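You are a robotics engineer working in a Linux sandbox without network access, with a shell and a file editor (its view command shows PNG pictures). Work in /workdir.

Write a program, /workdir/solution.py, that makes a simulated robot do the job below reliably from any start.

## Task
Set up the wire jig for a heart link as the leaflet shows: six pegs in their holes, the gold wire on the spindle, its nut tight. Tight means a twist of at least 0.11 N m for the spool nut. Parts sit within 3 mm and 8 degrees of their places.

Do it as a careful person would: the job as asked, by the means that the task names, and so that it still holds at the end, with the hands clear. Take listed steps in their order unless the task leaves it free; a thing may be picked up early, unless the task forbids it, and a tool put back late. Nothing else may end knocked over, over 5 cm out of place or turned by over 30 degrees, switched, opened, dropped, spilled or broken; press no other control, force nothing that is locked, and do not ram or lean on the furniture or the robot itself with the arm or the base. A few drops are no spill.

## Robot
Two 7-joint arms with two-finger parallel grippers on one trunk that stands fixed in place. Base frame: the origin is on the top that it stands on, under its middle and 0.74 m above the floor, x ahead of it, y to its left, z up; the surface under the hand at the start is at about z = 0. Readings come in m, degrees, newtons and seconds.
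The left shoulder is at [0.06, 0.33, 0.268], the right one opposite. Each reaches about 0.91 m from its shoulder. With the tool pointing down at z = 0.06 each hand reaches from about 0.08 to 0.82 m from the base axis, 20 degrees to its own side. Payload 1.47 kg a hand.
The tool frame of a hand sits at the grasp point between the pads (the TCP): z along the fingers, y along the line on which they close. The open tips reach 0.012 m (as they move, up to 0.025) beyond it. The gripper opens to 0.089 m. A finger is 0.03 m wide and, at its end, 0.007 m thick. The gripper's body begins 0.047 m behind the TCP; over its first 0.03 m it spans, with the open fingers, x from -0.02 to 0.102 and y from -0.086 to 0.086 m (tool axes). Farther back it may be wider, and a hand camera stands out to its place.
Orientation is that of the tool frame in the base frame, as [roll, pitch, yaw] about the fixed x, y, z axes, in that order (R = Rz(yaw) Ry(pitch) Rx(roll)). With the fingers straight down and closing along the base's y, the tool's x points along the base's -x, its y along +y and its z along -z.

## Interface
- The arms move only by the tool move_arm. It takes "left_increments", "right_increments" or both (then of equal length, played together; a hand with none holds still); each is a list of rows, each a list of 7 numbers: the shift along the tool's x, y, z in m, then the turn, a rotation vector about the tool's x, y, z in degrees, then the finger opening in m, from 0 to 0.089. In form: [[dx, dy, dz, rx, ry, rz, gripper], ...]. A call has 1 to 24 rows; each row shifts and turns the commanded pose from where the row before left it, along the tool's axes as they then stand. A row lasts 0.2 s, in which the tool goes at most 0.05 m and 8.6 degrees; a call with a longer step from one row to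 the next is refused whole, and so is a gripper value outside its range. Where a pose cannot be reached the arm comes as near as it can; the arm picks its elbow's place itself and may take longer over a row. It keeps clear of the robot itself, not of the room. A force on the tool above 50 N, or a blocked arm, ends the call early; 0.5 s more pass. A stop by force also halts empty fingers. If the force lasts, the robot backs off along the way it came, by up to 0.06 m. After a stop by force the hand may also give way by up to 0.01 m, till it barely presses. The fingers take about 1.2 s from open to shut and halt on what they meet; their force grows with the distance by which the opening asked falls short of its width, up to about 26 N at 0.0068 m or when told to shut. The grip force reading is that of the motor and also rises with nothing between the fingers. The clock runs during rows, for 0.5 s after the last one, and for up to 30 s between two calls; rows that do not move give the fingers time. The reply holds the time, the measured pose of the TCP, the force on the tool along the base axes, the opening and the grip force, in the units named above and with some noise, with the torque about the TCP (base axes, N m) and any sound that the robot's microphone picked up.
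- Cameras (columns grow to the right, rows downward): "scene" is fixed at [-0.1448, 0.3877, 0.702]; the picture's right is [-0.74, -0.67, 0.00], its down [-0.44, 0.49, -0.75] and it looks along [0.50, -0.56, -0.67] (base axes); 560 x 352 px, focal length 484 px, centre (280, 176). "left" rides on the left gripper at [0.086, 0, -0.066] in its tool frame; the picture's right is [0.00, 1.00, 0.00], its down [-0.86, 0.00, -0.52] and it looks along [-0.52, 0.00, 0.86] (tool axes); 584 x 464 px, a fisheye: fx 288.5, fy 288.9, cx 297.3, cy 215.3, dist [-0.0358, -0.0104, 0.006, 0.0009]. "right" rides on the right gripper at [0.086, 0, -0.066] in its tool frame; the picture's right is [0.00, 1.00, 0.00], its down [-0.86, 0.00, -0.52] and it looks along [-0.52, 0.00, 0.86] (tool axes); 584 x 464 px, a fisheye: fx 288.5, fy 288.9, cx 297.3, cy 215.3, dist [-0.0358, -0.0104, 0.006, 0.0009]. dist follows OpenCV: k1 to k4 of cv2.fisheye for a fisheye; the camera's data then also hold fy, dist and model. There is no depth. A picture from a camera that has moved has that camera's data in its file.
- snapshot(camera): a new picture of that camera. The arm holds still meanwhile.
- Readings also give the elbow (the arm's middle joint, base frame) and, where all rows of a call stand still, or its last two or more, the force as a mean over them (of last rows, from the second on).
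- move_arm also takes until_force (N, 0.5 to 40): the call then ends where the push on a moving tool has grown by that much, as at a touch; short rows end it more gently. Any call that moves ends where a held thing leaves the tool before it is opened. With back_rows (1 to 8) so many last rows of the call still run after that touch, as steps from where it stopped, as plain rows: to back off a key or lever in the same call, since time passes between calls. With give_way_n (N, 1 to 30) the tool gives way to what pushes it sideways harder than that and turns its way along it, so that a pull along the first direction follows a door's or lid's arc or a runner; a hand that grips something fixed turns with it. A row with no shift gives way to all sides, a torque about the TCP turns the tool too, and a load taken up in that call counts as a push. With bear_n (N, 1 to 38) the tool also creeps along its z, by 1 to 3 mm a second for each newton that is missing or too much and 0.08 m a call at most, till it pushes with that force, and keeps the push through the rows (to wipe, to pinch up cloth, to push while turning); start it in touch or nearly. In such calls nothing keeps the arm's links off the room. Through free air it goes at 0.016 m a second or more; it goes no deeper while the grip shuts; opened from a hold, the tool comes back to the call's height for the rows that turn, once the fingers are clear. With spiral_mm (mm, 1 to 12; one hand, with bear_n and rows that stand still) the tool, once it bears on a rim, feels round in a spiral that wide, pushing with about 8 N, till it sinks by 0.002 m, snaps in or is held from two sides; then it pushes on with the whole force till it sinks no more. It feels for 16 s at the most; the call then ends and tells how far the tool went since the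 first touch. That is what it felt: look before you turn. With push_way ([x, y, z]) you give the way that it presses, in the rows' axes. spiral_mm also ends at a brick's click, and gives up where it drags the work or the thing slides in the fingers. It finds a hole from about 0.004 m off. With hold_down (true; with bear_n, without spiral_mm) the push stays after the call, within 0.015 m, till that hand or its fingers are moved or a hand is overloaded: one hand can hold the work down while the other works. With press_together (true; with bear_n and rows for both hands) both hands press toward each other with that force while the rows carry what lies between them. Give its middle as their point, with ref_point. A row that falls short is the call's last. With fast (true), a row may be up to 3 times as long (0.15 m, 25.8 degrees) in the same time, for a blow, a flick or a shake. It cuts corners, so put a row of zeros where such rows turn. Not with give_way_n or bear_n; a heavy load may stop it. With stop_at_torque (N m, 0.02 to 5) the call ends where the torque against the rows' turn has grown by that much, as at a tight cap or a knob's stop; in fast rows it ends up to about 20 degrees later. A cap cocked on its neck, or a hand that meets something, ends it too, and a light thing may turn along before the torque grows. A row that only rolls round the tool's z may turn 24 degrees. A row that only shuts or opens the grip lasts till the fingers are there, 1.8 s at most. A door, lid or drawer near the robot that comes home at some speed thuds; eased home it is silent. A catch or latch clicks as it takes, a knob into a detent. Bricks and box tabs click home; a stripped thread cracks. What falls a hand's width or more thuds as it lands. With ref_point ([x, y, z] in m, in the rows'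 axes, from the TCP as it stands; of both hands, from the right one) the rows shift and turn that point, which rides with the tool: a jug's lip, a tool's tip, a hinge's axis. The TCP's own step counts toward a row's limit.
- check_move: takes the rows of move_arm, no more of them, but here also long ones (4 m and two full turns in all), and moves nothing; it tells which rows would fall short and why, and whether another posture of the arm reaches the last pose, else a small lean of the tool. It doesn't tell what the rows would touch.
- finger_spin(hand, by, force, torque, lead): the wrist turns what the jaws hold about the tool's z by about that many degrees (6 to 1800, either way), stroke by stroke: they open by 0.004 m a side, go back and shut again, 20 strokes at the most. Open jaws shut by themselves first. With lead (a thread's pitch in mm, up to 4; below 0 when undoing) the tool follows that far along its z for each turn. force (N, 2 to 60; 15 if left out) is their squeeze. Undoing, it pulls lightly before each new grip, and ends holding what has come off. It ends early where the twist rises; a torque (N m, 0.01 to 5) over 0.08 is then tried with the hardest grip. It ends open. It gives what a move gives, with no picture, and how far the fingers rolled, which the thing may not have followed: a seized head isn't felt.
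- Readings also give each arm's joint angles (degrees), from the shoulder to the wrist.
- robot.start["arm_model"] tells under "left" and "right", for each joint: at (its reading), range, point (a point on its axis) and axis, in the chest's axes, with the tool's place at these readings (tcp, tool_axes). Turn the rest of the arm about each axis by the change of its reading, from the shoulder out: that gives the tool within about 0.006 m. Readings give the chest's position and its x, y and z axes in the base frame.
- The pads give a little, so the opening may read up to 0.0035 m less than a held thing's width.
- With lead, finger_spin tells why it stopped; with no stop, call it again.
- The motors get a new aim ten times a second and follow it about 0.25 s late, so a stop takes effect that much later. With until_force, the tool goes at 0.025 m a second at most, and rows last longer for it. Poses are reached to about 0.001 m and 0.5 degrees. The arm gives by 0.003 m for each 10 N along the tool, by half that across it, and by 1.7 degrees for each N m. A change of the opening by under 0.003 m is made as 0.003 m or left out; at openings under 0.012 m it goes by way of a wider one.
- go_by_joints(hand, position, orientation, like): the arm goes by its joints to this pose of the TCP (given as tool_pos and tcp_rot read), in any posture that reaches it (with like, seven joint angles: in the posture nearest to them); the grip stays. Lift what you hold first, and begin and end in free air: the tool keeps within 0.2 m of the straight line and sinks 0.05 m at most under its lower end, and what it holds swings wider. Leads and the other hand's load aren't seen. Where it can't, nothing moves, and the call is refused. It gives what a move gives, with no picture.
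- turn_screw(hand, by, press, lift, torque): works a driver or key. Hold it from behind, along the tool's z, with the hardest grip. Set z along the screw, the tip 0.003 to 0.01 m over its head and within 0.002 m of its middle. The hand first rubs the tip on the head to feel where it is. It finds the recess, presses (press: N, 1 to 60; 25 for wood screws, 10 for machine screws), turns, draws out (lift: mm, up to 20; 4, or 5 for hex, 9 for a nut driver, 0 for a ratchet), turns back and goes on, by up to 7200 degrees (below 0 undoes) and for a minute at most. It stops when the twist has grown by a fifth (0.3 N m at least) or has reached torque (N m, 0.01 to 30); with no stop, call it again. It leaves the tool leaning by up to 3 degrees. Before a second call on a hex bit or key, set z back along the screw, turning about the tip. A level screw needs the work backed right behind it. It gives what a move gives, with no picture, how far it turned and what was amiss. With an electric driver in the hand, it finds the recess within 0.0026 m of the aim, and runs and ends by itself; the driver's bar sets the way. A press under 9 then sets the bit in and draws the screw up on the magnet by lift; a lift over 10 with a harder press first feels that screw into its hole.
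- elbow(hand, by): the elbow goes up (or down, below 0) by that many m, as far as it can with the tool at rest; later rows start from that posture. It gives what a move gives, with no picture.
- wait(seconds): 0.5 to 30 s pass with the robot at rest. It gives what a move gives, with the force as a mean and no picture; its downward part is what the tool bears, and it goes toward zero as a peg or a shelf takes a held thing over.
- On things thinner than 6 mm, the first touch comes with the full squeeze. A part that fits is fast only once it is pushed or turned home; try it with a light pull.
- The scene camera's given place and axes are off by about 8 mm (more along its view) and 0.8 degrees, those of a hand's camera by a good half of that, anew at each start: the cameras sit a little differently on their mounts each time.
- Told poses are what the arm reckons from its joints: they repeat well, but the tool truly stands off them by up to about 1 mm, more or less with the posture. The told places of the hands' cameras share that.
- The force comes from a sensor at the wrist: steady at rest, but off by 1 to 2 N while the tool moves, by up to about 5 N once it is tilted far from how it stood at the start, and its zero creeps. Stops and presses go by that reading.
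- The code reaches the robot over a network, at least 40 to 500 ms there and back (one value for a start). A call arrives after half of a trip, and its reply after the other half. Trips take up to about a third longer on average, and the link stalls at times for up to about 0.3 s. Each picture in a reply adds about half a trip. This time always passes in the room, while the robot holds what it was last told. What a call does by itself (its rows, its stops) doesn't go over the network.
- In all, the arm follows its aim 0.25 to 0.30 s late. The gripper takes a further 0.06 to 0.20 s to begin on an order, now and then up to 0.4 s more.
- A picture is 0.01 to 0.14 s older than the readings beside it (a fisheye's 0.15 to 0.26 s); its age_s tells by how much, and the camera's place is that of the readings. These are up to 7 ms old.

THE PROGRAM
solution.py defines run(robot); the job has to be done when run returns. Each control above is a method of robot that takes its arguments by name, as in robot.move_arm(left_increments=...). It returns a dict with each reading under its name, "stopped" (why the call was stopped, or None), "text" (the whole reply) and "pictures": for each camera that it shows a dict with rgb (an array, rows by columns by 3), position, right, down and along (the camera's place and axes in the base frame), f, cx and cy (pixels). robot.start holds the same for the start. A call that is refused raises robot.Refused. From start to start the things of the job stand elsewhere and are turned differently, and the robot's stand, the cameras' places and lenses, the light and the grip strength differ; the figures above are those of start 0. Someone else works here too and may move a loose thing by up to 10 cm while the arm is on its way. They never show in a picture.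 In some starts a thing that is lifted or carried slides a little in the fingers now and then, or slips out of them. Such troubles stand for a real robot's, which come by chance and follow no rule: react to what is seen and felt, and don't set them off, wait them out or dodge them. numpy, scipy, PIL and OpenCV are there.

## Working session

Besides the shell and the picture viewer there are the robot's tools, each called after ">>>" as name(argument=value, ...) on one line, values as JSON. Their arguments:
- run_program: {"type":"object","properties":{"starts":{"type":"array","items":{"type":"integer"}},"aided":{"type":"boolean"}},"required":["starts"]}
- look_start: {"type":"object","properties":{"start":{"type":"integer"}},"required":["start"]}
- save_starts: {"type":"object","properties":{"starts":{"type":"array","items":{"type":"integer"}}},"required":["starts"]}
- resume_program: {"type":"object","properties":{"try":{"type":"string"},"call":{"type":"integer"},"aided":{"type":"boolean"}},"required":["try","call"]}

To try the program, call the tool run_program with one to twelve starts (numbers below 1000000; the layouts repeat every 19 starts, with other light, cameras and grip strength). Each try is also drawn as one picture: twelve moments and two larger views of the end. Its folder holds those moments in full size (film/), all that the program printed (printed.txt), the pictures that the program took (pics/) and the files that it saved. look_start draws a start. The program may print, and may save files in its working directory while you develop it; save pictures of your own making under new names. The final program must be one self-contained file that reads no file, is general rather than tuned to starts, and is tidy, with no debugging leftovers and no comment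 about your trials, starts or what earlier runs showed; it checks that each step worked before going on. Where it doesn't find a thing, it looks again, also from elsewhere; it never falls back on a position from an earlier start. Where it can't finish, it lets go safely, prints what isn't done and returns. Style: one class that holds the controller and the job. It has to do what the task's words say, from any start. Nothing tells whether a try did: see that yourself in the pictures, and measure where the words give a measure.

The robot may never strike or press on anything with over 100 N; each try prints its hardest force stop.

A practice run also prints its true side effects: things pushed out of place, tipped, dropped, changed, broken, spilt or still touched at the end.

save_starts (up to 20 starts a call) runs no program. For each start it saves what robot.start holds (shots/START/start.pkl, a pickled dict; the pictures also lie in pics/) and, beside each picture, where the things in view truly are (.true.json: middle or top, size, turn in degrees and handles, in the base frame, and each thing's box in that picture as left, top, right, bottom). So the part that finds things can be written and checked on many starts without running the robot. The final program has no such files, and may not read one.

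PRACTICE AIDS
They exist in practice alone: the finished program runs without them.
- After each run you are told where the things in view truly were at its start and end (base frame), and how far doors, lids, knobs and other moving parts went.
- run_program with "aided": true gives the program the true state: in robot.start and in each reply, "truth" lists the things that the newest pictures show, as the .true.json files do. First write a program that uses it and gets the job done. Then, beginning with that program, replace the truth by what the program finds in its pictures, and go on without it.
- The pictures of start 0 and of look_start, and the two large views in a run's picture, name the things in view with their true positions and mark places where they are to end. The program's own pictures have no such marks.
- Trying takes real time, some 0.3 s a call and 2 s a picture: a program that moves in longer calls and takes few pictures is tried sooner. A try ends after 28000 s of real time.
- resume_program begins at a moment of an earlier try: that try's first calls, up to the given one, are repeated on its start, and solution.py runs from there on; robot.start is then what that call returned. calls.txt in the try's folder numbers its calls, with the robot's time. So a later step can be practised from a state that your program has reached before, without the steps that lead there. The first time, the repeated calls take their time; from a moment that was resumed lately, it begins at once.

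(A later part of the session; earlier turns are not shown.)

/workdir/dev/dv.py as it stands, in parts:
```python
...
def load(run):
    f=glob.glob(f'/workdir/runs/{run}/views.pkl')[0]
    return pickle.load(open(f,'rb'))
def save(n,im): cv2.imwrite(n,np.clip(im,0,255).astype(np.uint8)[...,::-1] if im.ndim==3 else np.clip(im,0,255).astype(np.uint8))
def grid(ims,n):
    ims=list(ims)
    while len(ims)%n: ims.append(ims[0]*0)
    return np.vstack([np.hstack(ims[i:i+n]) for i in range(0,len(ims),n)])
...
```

```bash
cd /workdir && cat dev/collect.py dev/dv.py dev/t_sur.py; ls runs; ls; ls src dev
```

```text
import pickle
np.set_printoptions(precision=4,suppress=True,linewidth=200)
OPEN=0.089
MOUNT = np.r_[0.086, 0, -0.066, Rotation.from_matrix([[0, -0.856, -0.517], [1, 0, 0], [0, -0.517, 0.856]]).as_rotvec()]
def wrapped(a): return (a+180)%360-180
def twist(axes):
    x,y,z,w=Rotation.from_matrix(axes @ np.diag([-1.0,1.0,-1.0])).as_quat()
    return wrapped(2*np.degrees(np.arctan2(z,w)))
def winding(hand,position,axes,middle=180):
    middle+=np.degrees(np.arctan2(position[1]-0.33*SIDE[hand],position[0]-0.06))
    return middle+wrapped(twist(axes)-middle)
class Job:
    def __init__(self, robot):
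        self.robot=robot; self.reading=robot.start
        self.grip={h:OPEN for h in SIDE}; self.yaw={h:0. for h in SIDE}; self.mount={h:MOUNT for h in SIDE}
        self.log=[]; self.truth={}
    def pose(self,hand):
        return np.array(self.reading[hand+"_tool_pos"]), Rotation.from_euler("xyz",self.reading[hand+"_tcp_rot"],degrees=True).as_matrix()
    def route(self,hand,stations,pace=0.045):
        position,axes=self.pose(hand); rows=[]
        yaw=winding(hand,position,axes,180+SIDE[hand]*self.reading[hand+"_joint angles"][6])
        for goal,goal_axes in stations:
            spin=winding(hand,goal,goal_axes)-yaw
            swing=Rotation.from_matrix(axes.T@turn(UP,-spin)@goal_axes).as_rotvec(degrees=True)
            count=int(max(np.linalg.norm(goal-position)/pace,(abs(spin)+np.linalg.norm(swing))/8.4))+1
            start=axes
            for k in range(1,count+1):
                after=turn(UP,spin*k/count)@start@turn(swing,k/count)
                rows.append([*(axes.T@(goal-position)/count),*Rotation.from_matrix(axes.T@after).as_rotvec(degrees=True),self.grip[hand]])
                axes=after
            position,yaw=goal,yaw+spin
        return np.array(rows).tolist()
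    def go(self,hand,*stations,**options):
        rows=self.route(hand,[(np.array(p,float),R) for p,R in stations])+[[0]*6+[self.grip[hand]]]
        for k in range(0,len(rows),24):
            self.reading=self.robot.move_arm(**{hand+"_increments":rows[k:k+24]},**options)
            if self.reading["stopped"]: print('STOP',self.reading['stopped']); break
        e=np.linalg.norm(self.pose(hand)[0]-stations[-1][0])
        if e>0.003: print('short',hand,stations[-1][0],e,self.reading[hand+"_joint angles"])
    def park(self,hand):
        s=SIDE[hand]
        self.reading=self.robot.go_by_joints(hand=hand,position=[0.33,0.44*s,0.25],orientation=Rotation.from_matrix(pointing_down(90*s,15)).as_euler('xyz',degrees=True).tolist(),like=[-32,-32,0,145,13,75,-127])
    def look(self,hand,tag):
        r=self.robot.snapshot(camera=hand)
        v=prepared(r["pictures"][hand],*self.pose(hand),self.reading[hand+"_finger_gap"],self.mount[hand])
        v['hand']=hand; v['tag']=tag; v['truth']=r.get('truth'); v['time']=self.reading['time']
        self.log.append(v); return v
    def calibrate(self,hand):
        views=[]
        for yaw,lean in ((0,25),(0,0),(90,0),(180,0),(180,20)):
            self.go(hand,(np.r_[self.jig[:2],0.13],pointing_down(SIDE[hand]*yaw,lean)))
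            views.append(self.look(hand,'cal'))
        poses=[spot_jig(v) for v in views]
        0 and print([None if p is None else (np.round(p[0],4).tolist(),round(p[1])) for p in poses])
        obs=[(v,*hole_pixels(v,p[0])) for v,p in zip(views,poses) if p]
        def f(x): return np.concatenate([(project(mounted(v,x),placed(x[6:],HOLES))-px)[ok].ravel() for v,px,ok in obs]+[(x[8:9]-PLATE)*1e3])
        r=least_squares(f,np.r_[self.mount[hand],self.jig],loss='soft_l1',f_scale=0.3,x_scale=[1e-3]*3+[1e-2]*3+[1e-3]*3+[1])
        print('calib',hand,np.round(r.x,4),np.median(abs(r.fun)),[o[2].sum() for o in obs])
        self.mount[hand]=r.x[:6]; self.jig=r.x[6:]
def run(robot):
    j=Job(robot); j.truth=robot.start.get('truth')
    try:
        park=j.park
        views=[]
        for h in SIDE: park(h)
        for h in SIDE:
            for y in (0.44,0.26,0.08):
                j.go(h,((0.33,SIDE[h]*y,0.19),pointing_down(90*SIDE[h],15))); views.append(j.look(h,'survey'))
            if h=='left':
                j.jig=max(filter(None,map(spot_jig,views[-1:])),key=lambda f:f[1])[0]
            j.calibrate(h); j.go(h,(np.r_[j.jig[:2],.22],j.pose(h)[1]));park(h)
        T={}
        for v in views:
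            for t in v['truth']: T[(t['name'],tuple(t['centre']))]=t
        W={'large peg':.022,'slim peg':.008,'medium peg':.012,'jig spool':.052,'spool nut':.028}
        for h in SIDE:
            for t in sorted(T.values(),key=lambda t:t['centre'][1]):
                c=np.array(t['centre'])
                if t['name'] not in W or (c[1]>0)!=(h=='left'): continue
                c[0]=max(c[0],.26)
                j.grip[h]=OPEN
                j.go(h,(np.r_[c[:2],.15],pointing_down(60*SIDE[h])));j.look(h,'hover '+t['name'])
                j.grip[h]=W[t['name']]+.016
                j.go(h,(np.r_[c[:2],.12],pointing_down(90*SIDE[h])),(np.r_[c[:2],.09],pointing_down(90*SIDE[h])));j.go(h,j.pose(h));j.look(h,'near '+t['name'])
                j.go(h,(np.r_[c[:2],.15],pointing_down(90*SIDE[h])))
            j.grip[h]=OPEN;j.go(h,(np.r_[j.pose(h)[0][:2],.22],j.pose(h)[1]));print(j.reading[h+'_joint angles']);park(h)
    finally:
        out=[]
        for v in j.log:
            v=mounted(v,j.mount[v['hand']]); v.pop('colour'); v.pop('open'); out.append(v)
        pickle.dump(out,open('views.pkl','wb'))
import pickle,glob,sys,numpy as np,cv2,time
np.set_printoptions(precision=4,suppress=True,linewidth=200)
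exec(open('/workdir/src/p0.py').read()+open('/workdir/src/p1.py').read())
def ready(v):
    m=np.r_[v['tool_axes'].T@(v['eye']-v['tool']),Rotation.from_matrix(v['tool_axes'].T@v['axes']).as_rotvec()]
    return prepared(v,v['tool'],v['tool_axes'],v['gap'],m,np.array([-.195,-.05,4.1]))
def load(run):
    f=glob.glob(f'/workdir/runs/{run}/views.pkl')[0]
    return pickle.load(open(f,'rb'))
def save(n,im): cv2.imwrite(n,np.clip(im,0,255).astype(np.uint8)[...,::-1] if im.ndim==3 else np.clip(im,0,255).astype(np.uint8))
def grid(ims,n):
    ims=list(ims)
    while len(ims)%n: ims.append(ims[0]*0)
    return np.vstack([np.hstack(ims[i:i+n]) for i in range(0,len(ims),n)])
def crop(v,P,half=40,z=3,gain=1.0,pts=None,im=None):
    u,w=project(v,np.array(P))
    M=np.array([[1/z,0,u-half],[0,1/z,w-half]])
    im=cv2.warpAffine(v['rgb'] if im is None else im,M,(int(2*half*z),int(2*half*z)),flags=cv2.INTER_CUBIC|cv2.WARP_INVERSE_MAP)
    im=cv2.convertScaleAbs(im,alpha=gain)
    if pts is not None:
        for q in project(v,pts): cv2.circle(im,(int(round((q[0]-u+half)*z)),int(round((q[1]-w+half)*z))),1,(255,0,0),-1)
    return im
KN={'large peg':LARGE,'slim peg':SLIM,'medium peg':MEDIUM,'jig spool':SPOOL,'spool nut':NUT}
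def truths(vs):
    T={}
    for v in vs:
        for t in v['truth'] or []:
            if t['name'] in KN: T[(t['name'],tuple(t['centre']))]=t
    return list(T.values())
def mid(p): return p.centre-p.axis*p.kind.pin/2
def tilt(p): return np.degrees(np.arccos(np.clip(p.axis[2],-1,1)))
RUNS=[r.split('/')[-1] for r in sorted(glob.glob('/workdir/runs/009*'))]+['008_start5']
from dv import *
ims=[]
for r in RUNS:
    vs=load(r); T=truths(vs); V=[ready(v) for v in vs if v['tag']=='survey']
    b=[t for v in vs for t in v['truth'] if t['name']=='work board'][0]['centre']
    t0=time.time()
    jig=[p for p in map(spot_jig,V[2:3]+V[5:]) if p is not None][0]
    g,foot=furniture(V,jig); build_up(g,placed(jig,PLATE_CORNERS),PLATE)
    ims.append(cv2.resize(np.clip(g*5000,0,255),None,fx=.35,fy=.35))
    pts=lattice(np.arange(.06,foot+.08,.003),np.arange(-.6,.6,.003),0.).reshape(-1,3); pts=pts[height_at(widened(g,8),pts)<.05]
    print(r,'foot %.3f'%(foot-b[0]),'%.1fs'%(time.time()-t0)); others=[]
    for n,cnt in (('jig spool',1),('spool nut',1),('large peg',2),('medium peg',2),('slim peg',2)):
        out=[];k=KN[n]
        P=search(V,k,g,pts,others,cnt+1)
        for p in P:
            W=sorted([v for v in V if seen(v,'open',p.centre[None])[0]>0],key=lambda v:apart(v['eye'],p.centre))[:3]
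            t=min([t for t in T if t['name']==n],key=lambda t:np.linalg.norm(t['centre']-mid(p))); e=np.linalg.norm(t['centre']-mid(p))*1e3
            out.append(('OK(%.0f t%d/%d'%(e,round(tilt(p)),t['tilt']) if e<12 else 'x(%d,%d,%d'%tuple((mid(p)-[b[0],b[1],0])*1e3))+' %.2f)'%(credit(W,p,others)))
        others+=P[:cnt]
        print('  ',n[:7],' '.join(out),end='')
    print('\n%.1fs'%(time.time()-t0))
save('/workdir/a.png',grid(ims,3))
002_start13
003_start13
004_start8
005_start13
006_start13
007_start0
008_start5
008_start7
009_start11
009_start17
009_start20
009_start23
009_start26
009_start33
a.png
b.png
base0.py
base1.py
caltest.py
dev
fittest.py
pics
runs
sheet.py
sheet0.png
sheet1.png
shots
solution.py
src
start0
t_jig.py
util.py
vu.py
dev:
col.py
collect.py
dv.py
kin.py
t_cal.py
t_geo.py
t_leaf.py
t_near.py
t_sur.py
t_tune.py

src:
p0.py
p1.py
```

View /workdir/start0/pics/000_scene.png

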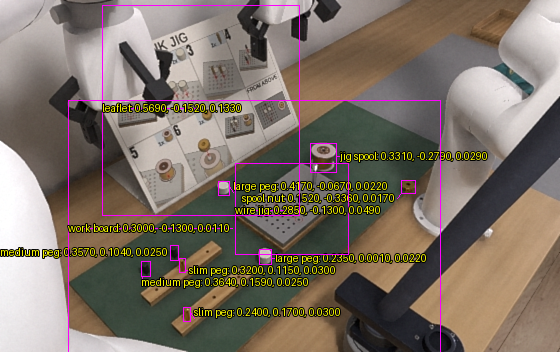

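```bash
cd /workdir && ls shots shots/* | head -40; ls runs/009_start11 runs/009_start11/film; cat runs/009_start11/calls.txt | head -20; cat base1.py | head -150; cat dev/kin.py
```

```text
shots:
0
1
10
11
12
13
14
15
16
17
18
2
3
4
5
6
7
8
9

shots/0:
pics
start.pkl

shots/1:
pics
start.pkl

shots/10:
pics
start.pkl

shots/11:
pics
start.pkl

shots/12:
pics
start.pkl
runs/009_start11:
calls.txt
film
film.png
pics
printed.txt
solution.py
views.pkl

runs/009_start11/film:
00_0s.png
01_12s.png
02_25s.png
03_38s.png
04_50s.png
05_64s.png
06_78s.png
07_90s.png
08_100s.png
09_113s.png
10_129s.png
11_138s.png
1 2.2 s go_by_joints
2 5.4 s go_by_joints
3 6.8 s move_arm
4 7.1 s snapshot
5 9.2 s move_arm
6 9.5 s snapshot
7 11.6 s move_arm
8 11.9 s snapshot
9 15.9 s move_arm
10 16.2 s snapshot
11 18.0 s move_arm
12 18.3 s snapshot
13 21.8 s move_arm
14 22.1 s snapshot
15 25.5 s move_arm
16 25.9 s snapshot
17 27.8 s move_arm
18 28.1 s snapshot
19 32.2 s move_arm
20 37.1 s go_by_joints
import numpy as np, pickle, cv2
from scipy.spatial.transform import Rotation as Rot
from scipy.optimize import least_squares
np.set_printoptions(precision=4,suppress=True,linewidth=200)
Z=np.array([0,0,1.])
def rot(rpy): return Rot.from_euler('xyz',rpy,degrees=True).as_matrix()
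def down(yaw=0,pitch=0):
    return Rot.from_euler('z',yaw,degrees=True).as_matrix()@Rot.from_euler('y',pitch,degrees=True).as_matrix()@np.diag([-1.,1,-1])
def project(v,P):
    d=(np.asarray(P,float)-v['c'])@v['A']; x,y,z=d[...,0],d[...,1],d[...,2]
    r=np.hypot(x,y)+1e-12;t=np.arctan2(r,z);k=v['dist']
    td=t*(1+k[0]*t**2+k[1]*t**4+k[2]*t**6+k[3]*t**8)
    return np.stack([v['cx']+v['f']*td*x/r,v['cy']+v['fy']*td*y/r],-1)
IJ=np.array([(i,j) for i in range(-3,4) for j in range(-3,4)])
def gridpts(g,ij=IJ):
    ij=np.asarray(ij,float);c,s=np.cos(g[3]),np.sin(g[3])
    return np.stack([g[0]+.014*(c*ij[...,0]-s*ij[...,1]),g[1]+.014*(s*ij[...,0]+c*ij[...,1]),0*ij[...,0]+g[2]],-1)
def mounted(v,m): return dict(v,c=v['p']+v['R']@m[:3],A=v['R']@Rot.from_rotvec(m[3:6]).as_matrix())
def holes(c,P):
    a=np.arange(-24,25)*0.00025
    off=np.stack(np.meshgrid(a,a,indexing='ij'),-1).reshape(-1,2); r=np.hypot(*off.T)
    off3=np.c_[off,0*r]
    P=P.copy(); red=c['rgb'][...,0].astype(np.float32)
    for it in range(4):
        m=project(c,P[:,None]+off3).astype(np.float32)
        v=cv2.remap(red,m[...,0],m[...,1],cv2.INTER_LINEAR)
        rg=v[:,(r>.004)&(r<.006)]
        ring=np.median(rg,1)[:,None]+1
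        w=np.clip((0.9-v/ring)/0.4,0,1)*(r<(0.006 if it<2 else 0.004))
        P[:,:2]+=w@off/(w.sum(1)[:,None]+1e-6)
    d=2*np.sqrt(w.sum(1)*0.25**2/np.pi)
    return project(c,P),(abs(d-5.3)<0.6)&(rg.std(1)<.15*ring[:,0])
def rims(c,base,axis,cyls,n=16):
    d=c['c']-base; h=d@axis; u=d-h*axis; D=np.linalg.norm(u); u/=D; v=np.cross(axis,u)
    P=[];T=[]
    for r,h0,h1,kind in cyls:
        a=np.arccos(min(r/D,1))
        for hh,full in ((h1,True),(h0,False)):
            if kind=='pin' and full: continue
            if kind=='ring' and not full: continue
            ph=np.linspace(-np.pi,np.pi,2*n,endpoint=False) if full else np.linspace(-a,a,n)*0.9
            P.append(base+hh*axis+r*(np.cos(ph)[:,None]*u+np.sin(ph)[:,None]*v)); T.append(-np.sin(ph)[:,None]*u+np.cos(ph)[:,None]*v)
        if kind=='ring': continue
        for s in (-1,1):
            t=np.linspace(h0,h1,n//2+2)[1:-1]
            P.append(base+t[:,None]*axis+r*(np.cos(a)*u+s*np.sin(a)*v)); T.append(np.tile(axis,(len(t),1)))
    return np.vstack(P),np.vstack(T)
def edges(c,P,T,reach):
    uv=project(c,P);t=project(c,P+T*1e-4)-uv;t/=np.linalg.norm(t,axis=1)[:,None]+1e-12;n=np.c_[-t[:,1],t[:,0]]
    s=np.arange(-reach-1,reach+1.01,.5)
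    im=cv2.GaussianBlur(c['rgb'].astype(np.float32),(0,0),.6)
    pr=0
    for k in (-1,0,1):
        m=(uv[:,None]+k*t[:,None]+s[None,:,None]*n[:,None]).astype(np.float32)
        pr=pr+cv2.remap(im,m[...,0],m[...,1],cv2.INTER_CUBIC)/3
    g=np.linalg.norm(pr[:,2:]-pr[:,:-2],axis=2);s=s[1:-1]
    k=np.clip(np.argmax(g*np.exp(-(s/reach)**2/2),1),1,len(s)-2);i=np.arange(len(k))
    a,b,cc=g[i,k-1],g[i,k],g[i,k+1]
    o=s[k]+.5*np.clip((a-cc)/(2*np.minimum(a-2*b+cc,-1e-6)),-1,1)
    return uv+o[:,None]*n,n,b
def fit(cs,model,x,reaches=(8,5,3,2,2)):
    for reach in reaches:
        obs=[edges(c,*rims(c,*model(x)),reach) for c in cs]
        def f(x): return np.concatenate([((project(c,rims(c,*model(x))[0])-e)*n).sum(1)*np.minimum(b/10,1) for c,(e,n,b) in zip(cs,obs)])
        r=least_squares(f,x,loss='cauchy',f_scale=reach/5,x_scale=1e-3);x=r.x
    return x,np.median(abs(r.fun))
def tip(g): return .012-.042+np.sqrt(.055**2-(g/2-.009)**2)
class A:
    def __init__(s,robot):
        s.r=robot; s.last=robot.start; s.n=0; s.m={}
        s.g={h:s.last[h+'_finger_gap'] if s.last[h+'_grasp_force']<3 else 0. for h in ('left','right')}
        for h in s.g: s.m[h]=np.r_[.086,0,-.066,Rot.from_matrix(np.array([[0,1,0],[-.856,0,-.517],[-.517,0,.856]]).T).as_rotvec()]
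        s.truth=robot.start.get('truth')
    def pose(s,h): return np.array(s.last[h+'_tool_pos']),rot(s.last[h+'_tcp_rot'])
    def show(s,h,tag=''):
        l=s.last
        print(tag,l['time'],l[h+'_tool_pos'],l[h+'_tcp_rot'],'F',l[h+'_ft_force'],'M',l[h+'_moment'],'gap',l[h+'_finger_gap'],l[h+'_grasp_force'],l['stopped'] or '',l['text'].split('time:')[0].strip(),[ (k,v) for k,v in l.items() if not k.startswith(('left','right','chest')) and k not in ('stopped','text','time','truth','pictures')] or '')
    def go(s,h,p=None,R=None,g=None,step=0.04,hold=0,tag='',**k):
        p0,R0=s.pose(h)
        if g is not None: s.g[h]=g
        p=p0 if p is None else np.array(p,float)
        R=R0 if R is None else R
        rv=Rot.from_matrix(R0.T@R).as_rotvec(degrees=True)
        d=p-p0
        n=int(max(1,np.ceil(np.linalg.norm(d)/step),np.ceil(np.linalg.norm(rv)/8)))
        rows=[];Rc=R0
        for i in range(n):
            rows.append(list(Rc.T@d/n)+list(rv/n)+[s.g[h]])
            Rc=Rc@Rot.from_rotvec(rv/n,degrees=True).as_matrix()
        rows+=[[0]*6+[s.g[h]]]*hold
        for i in range(0,len(rows),24):
            s.last=s.r.move_arm(**{h+'_increments':[[float(x) for x in r] for r in rows[i:i+24]]},**k)
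            if s.last['stopped']: break
        s.show(h,f'{tag} go err {(s.pose(h)[0]-p)*1e3}')
    def snap(s,h,name):
        r=s.r.snapshot(camera=h); p,R=s.pose(h); s.truth=r.get('truth')
        v=dict(r['pictures'][h],p=p,R=R,gap=s.last[h+'_finger_gap'],truth=s.truth); v=mounted(v,s.m[h])
        s.n+=1; pickle.dump(v,open(f'v{s.n:03d}_{name}.pkl','wb'))
        return v
    def calib(s,h,g):
        sg=1 if h=='left' else -1; cs=[]
        for yaw,pitch in [(0,25),(0,0),(90,0),(180,0),(180,20)]:
            s.go(h,[g[0],g[1],.13],down(sg*yaw,pitch),hold=1); cs.append(s.snap(h,'cal'))
        x=np.r_[s.m[h],g]
        for it in range(4):
            obs=[holes(mounted(c,x),gridpts(x[6:])) for c in cs]
            def f(x): return np.concatenate([(project(mounted(c,x),gridpts(x[6:]))-uv)[ok].ravel() for c,(uv,ok) in zip(cs,obs)]+[(x[8:9]-.037)*1e3])
            r=least_squares(f,x,loss='soft_l1',f_scale=0.3,x_scale=[1e-3]*3+[1e-2]*3+[1e-3]*3+[1e-2]);x=r.x
        print('calib',h,x,np.median(abs(r.fun)),[o[1].sum() for o in obs])
        s.m[h]=x[:6]; s.go(h,None,down(sg*90)); return x[6:]
    def grid(s,v,g):
        for it in range(2):
            uv,ok=holes(v,gridpts(g))
            r=least_squares(lambda g:(project(v,gridpts(g))-uv)[ok].ravel(),g,loss='cauchy',f_scale=.3,x_scale=1e-3);g=r.x
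        print('   grid',g*1e3,ok.sum(),np.median(abs(r.fun)))
        return g
import pickle,numpy as np,sys
sys.path.insert(0,'/workdir/src')
from p0 import *
np.set_printoptions(precision=3,suppress=True,linewidth=200)
M=pickle.load(open('/workdir/shots/0/start.pkl','rb'))['arm_model']
def fk(h,q):
    m=M[h];R=np.eye(3);t=np.zeros(3);pts=[]
    for a,p,ax,qi in zip(m['at'],m['point'],m['axis'],q):
        pts.append(R@p+t+[0,0,.268])
        r=turn(unit(np.array(ax)),qi-a); t=R@(p-r@p)+t; R=R@r
    return R@m['tcp']+t+[0,0,.268],R@np.array(m['tool_axes']),np.array(pts)
def ik(h,p,R,q0=None,j3=0):
    lo,hi=np.array(M[h]['range']).T
    best=None
    for j7 in ([-120,0,120] if q0 is None else [0]):
        q=np.array([30,0,0,90,0,80,j7.__float__()]) if q0 is None else q0
        def f(q):
            a,B,_=fk(h,q); return np.r_[(a-p)*1e3,Rotation.from_matrix(R.T@B).as_rotvec(degrees=True)*3,(q[2]-j3)*.02]
        r=least_squares(f,q,bounds=(lo,hi))
        if best is None or r.cost<best.cost-1e-3: best=r
    return best.x,np.linalg.norm(best.fun[:6])
if __name__=='__main__':
    for s in range(19):
        st=pickle.load(open(f'/workdir/shots/{s}/start.pkl','rb'));print(s,st['left_joint angles'],st['right_joint angles'])
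    for name,h,p,y,l in [('park','left',(.33,.44,.22),90,15),('park','right',(.33,-.44,.22),-90,15),
      ('taker','right',(.36,-.02,.2),-90,90),('taker','right',(.36,-.12,.2),-90,90),('taker','right',(.40,-.02,.2),-90,90),('taker','right',(.36,-.02,.28),-90,90),('giverH','left',(.36,.03,.2),90,90),('giverV','left',(.36,.02,.22),270,0),
      ('taker45','right',(.36,-.02,.2),-90,45),('giver45','left',(.36,.02,.22),270,-45),
      ('nut','right',(.152,-.336,.037),0,50),('nut','right',(.152,-.336,.037),30,50),('nut','right',(.152,-.336,.037),180,-30),('nut','right',(.152,-.336,.037),180,-20),('nut','right',(.19,-.325,.037),180,-10),('nut','right',(.23,-.33,.037),180,0)]:
        q,e=ik(h,np.array(p),pointing_down(y,l));print(name,h,p,y,l,q.round(0),round(e,2),'elbow',fk(h,q)[2][3],'wrist',fk(h,q)[2][5])
```

```bash
cd /workdir && cat dev/t_leaf.py; python3 - <<'E'
import json,glob
for s in range(19):
    T={}
    for f in glob.glob(f'shots/{s}/pics/*.true.json'):
        d=json.load(open(f))
        if s==0 and 'scene' in f: print(json.dumps(d)[:1500])
E
ls shots/0/pics
```

```text
from dv import *
for r in RUNS[:5]:
    vs=load(r); V=[ready(v) for v in vs if v['tag'] in('survey','cal')]
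    b=[t for v in vs for t in v['truth'] if t['name']=='work board'][0]['centre']; L=[t for v in vs for t in v['truth'] if t['name']=='leaflet'][0]['centre']
    best=[]
    for foot in np.arange(.16,.19,.002):
        for lean in np.arange(10,40,1.):
            P=lattice(np.arange(.02,.15,.002),L[1]+np.arange(-.15,.15,.002),0); h=P[...,0].copy(); P[...,0]=b[0]+foot+h*np.sin(np.radians(lean)); P[...,2]=h*np.cos(np.radians(lean))
            I=[];W=[]
            for v in (V[2],V[3],V[5],V[10]):
                px=project(v,P); g=sample(v['colour'][...,1].copy(),px); I.append(g-cv2.GaussianBlur(g,(0,0),4)); W.append(sample(v['open'],px))
            best.append((sum((I[i]*I[j]*W[i]*W[j]).sum() for i in range(4) for j in range(i)),foot,lean))
    print(r,np.array(max(best)),L[0]-b[0])
{"time_s": 0.0, "things": [{"name": "large peg", "centre": [0.235, 0.001, 0.022], "size": [0.022, 0.022, 0.026], "yaw": -156.0, "tilt": 0, "foot_top_z": [0.009, 0.035], "box": [259, 249, 271, 264]}, {"name": "large peg", "centre": [0.417, -0.067, 0.022], "size": [0.022, 0.022, 0.026], "yaw": -140.0, "tilt": 0, "foot_top_z": [0.009, 0.035], "box": [218, 181, 229, 195]}, {"name": "slim peg", "centre": [0.32, 0.115, 0.03], "size": [0.008, 0.008, 0.038], "yaw": -90.0, "tilt": 0, "foot_top_z": [0.011, 0.049], "box": [179, 258, 185, 272]}, {"name": "slim peg", "centre": [0.24, 0.17, 0.03], "size": [0.008, 0.008, 0.038], "yaw": -90.0, "tilt": 0, "foot_top_z": [0.011, 0.049], "box": [183, 307, 190, 321]}, {"name": "medium peg", "centre": [0.364, 0.159, 0.025], "size": [0.012, 0.012, 0.032], "yaw": 45.0, "tilt": 0, "foot_top_z": [0.009, 0.041], "box": [141, 261, 150, 276]}, {"name": "medium peg", "centre": [0.357, 0.104, 0.025], "size": [0.012, 0.012, 0.032], "yaw": -18.0, "tilt": 0, "foot_top_z": [0.009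, 0.041], "box": [170, 245, 178, 260]}, {"name": "jig spool", "centre": [0.331, -0.279, 0.029], "size": [0.052, 0.052, 0.039], "yaw": -52.0, "tilt": 0, "foot_top_z": [0.009, 0.048], "box": [310, 143, 336, 172]}, {"name": "spool nut", "centre": [0.152, -0.336, 0.017], "size": [0.028, 0.028, 0.015], "yaw": 31.0, "tilt": 0, "foot_top_z": [0.009, 0.024], "box": [401, 180, 415, 193]}, {"name": "wire jig", "centre": [0.285, -0.13, 0.049], "size": [0.194, 0.124, 0.08], "yaw": -90.0, "tilt": 0
000_left.json
000_left.png
000_left.true.json
000_right.json
000_right.png
000_right.true.json
000_scene.json
000_scene.png
000_scene.true.json
```

```bash
cd /workdir && cat > dev/t_leafs.py <<'E'
from dv import *
import json
ims=[]
for s in range(19):
    st=pickle.load(open(f'/workdir/shots/{s}/start.pkl','rb')); p=st['pictures']['scene']
    T=json.load(open(f'/workdir/shots/{s}/pics/000_scene.true.json'))['things']
    b=[t for t in T if t['name']=='work board'][0]['centre']; L=[t for t in T if t['name']=='leaflet'][0]; J=[t for t in T if t['name']=='wire jig'][0]
    print(s,L['centre'],L['size'],L['yaw'],'jig',J['centre'],J['yaw'])
    h,y=np.meshgrid(np.arange(.31,0,-.001),L['centre'][1]+np.arange(.2,-.2,-.001),indexing='ij')
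    P=np.stack([b[0]+.168+h*.5,y,h*.866],-1)
    d=P-np.array(p['position']); z=d@p['along']; u=p['cx']+p['f']*(d@p['right'])/z; v=p['cy']+p['f']*(d@p['down'])/z
    ims.append(cv2.remap(p['rgb'],u.astype('f'),v.astype('f'),cv2.INTER_CUBIC))
save('/workdir/a.png',grid(ims,5))
E
cd dev && python3 t_leafs.py
```

```text
0 [0.569, -0.152, 0.133] [0.42, 0.193, 0.265] -91.0 jig [0.285, -0.13, 0.049] -90.0
1 [0.614, -0.067, 0.133] [0.42, 0.193, 0.265] -90.0 jig [0.335, -0.08, 0.049] -90.0
2 [0.613, -0.134, 0.133] [0.42, 0.193, 0.265] -90.0 jig [0.335, -0.13, 0.049] -90.0
3 [0.569, -0.044, 0.133] [0.42, 0.193, 0.265] -90.0 jig [0.285, -0.03, 0.049] -90.0
4 [0.566, -0.014, 0.133] [0.42, 0.193, 0.265] -90.0 jig [0.285, 0.07, 0.049] -90.0
5 [0.615, -0.101, 0.133] [0.42, 0.193, 0.265] -90.0 jig [0.335, -0.08, 0.049] -90.0
6 [0.615, 0.013, 0.133] [0.42, 0.193, 0.265] -89.0 jig [0.335, 0.02, 0.049] -90.0
7 [0.57, 0.02, 0.133] [0.42, 0.193, 0.265] -90.0 jig [0.285, 0.02, 0.049] -90.0
8 [0.565, -0.163, 0.133] [0.42, 0.193, 0.265] -90.0 jig [0.285, -0.13, 0.049] -90.0
9 [0.62, 0.07, 0.133] [0.42, 0.193, 0.265] -90.0 jig [0.335, 0.07, 0.049] -90.0
10 [0.57, 0.07, 0.133] [0.42, 0.193, 0.265] -90.0 jig [0.285, 0.07, 0.049] -90.0
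11 [0.62, -0.08, 0.133] [0.42, 0.193, 0.265] -90.0 jig [0.335, -0.08, 0.049] -90.0
12 [0.57, -0.08, 0.133] [0.42, 0.193, 0.265] -90.0 jig [0.285, -0.08, 0.049] -90.0
13 [0.57, -0.03, 0.133] [0.42, 0.193, 0.265] -90.0 jig [0.285, -0.03, 0.049] -90.0
14 [0.62, -0.08, 0.133] [0.42, 0.193, 0.265] -90.0 jig [0.335, -0.08, 0.049] -90.0
15 [0.57, -0.08, 0.133] [0.42, 0.193, 0.265] -90.0 jig [0.285, -0.08, 0.049] -90.0
16 [0.566, -0.03, 0.133] [0.42, 0.193, 0.265] -91.0 jig [0.285, -0.03, 0.049] -90.0
17 [0.62, -0.08, 0.133] [0.42, 0.193, 0.265] -90.0 jig [0.335, -0.08, 0.049] -90.0
18 [0.619, -0.135, 0.133] [0.42, 0.193, 0.265] -89.0 jig [0.335, -0.13, 0.049] -90.0
```

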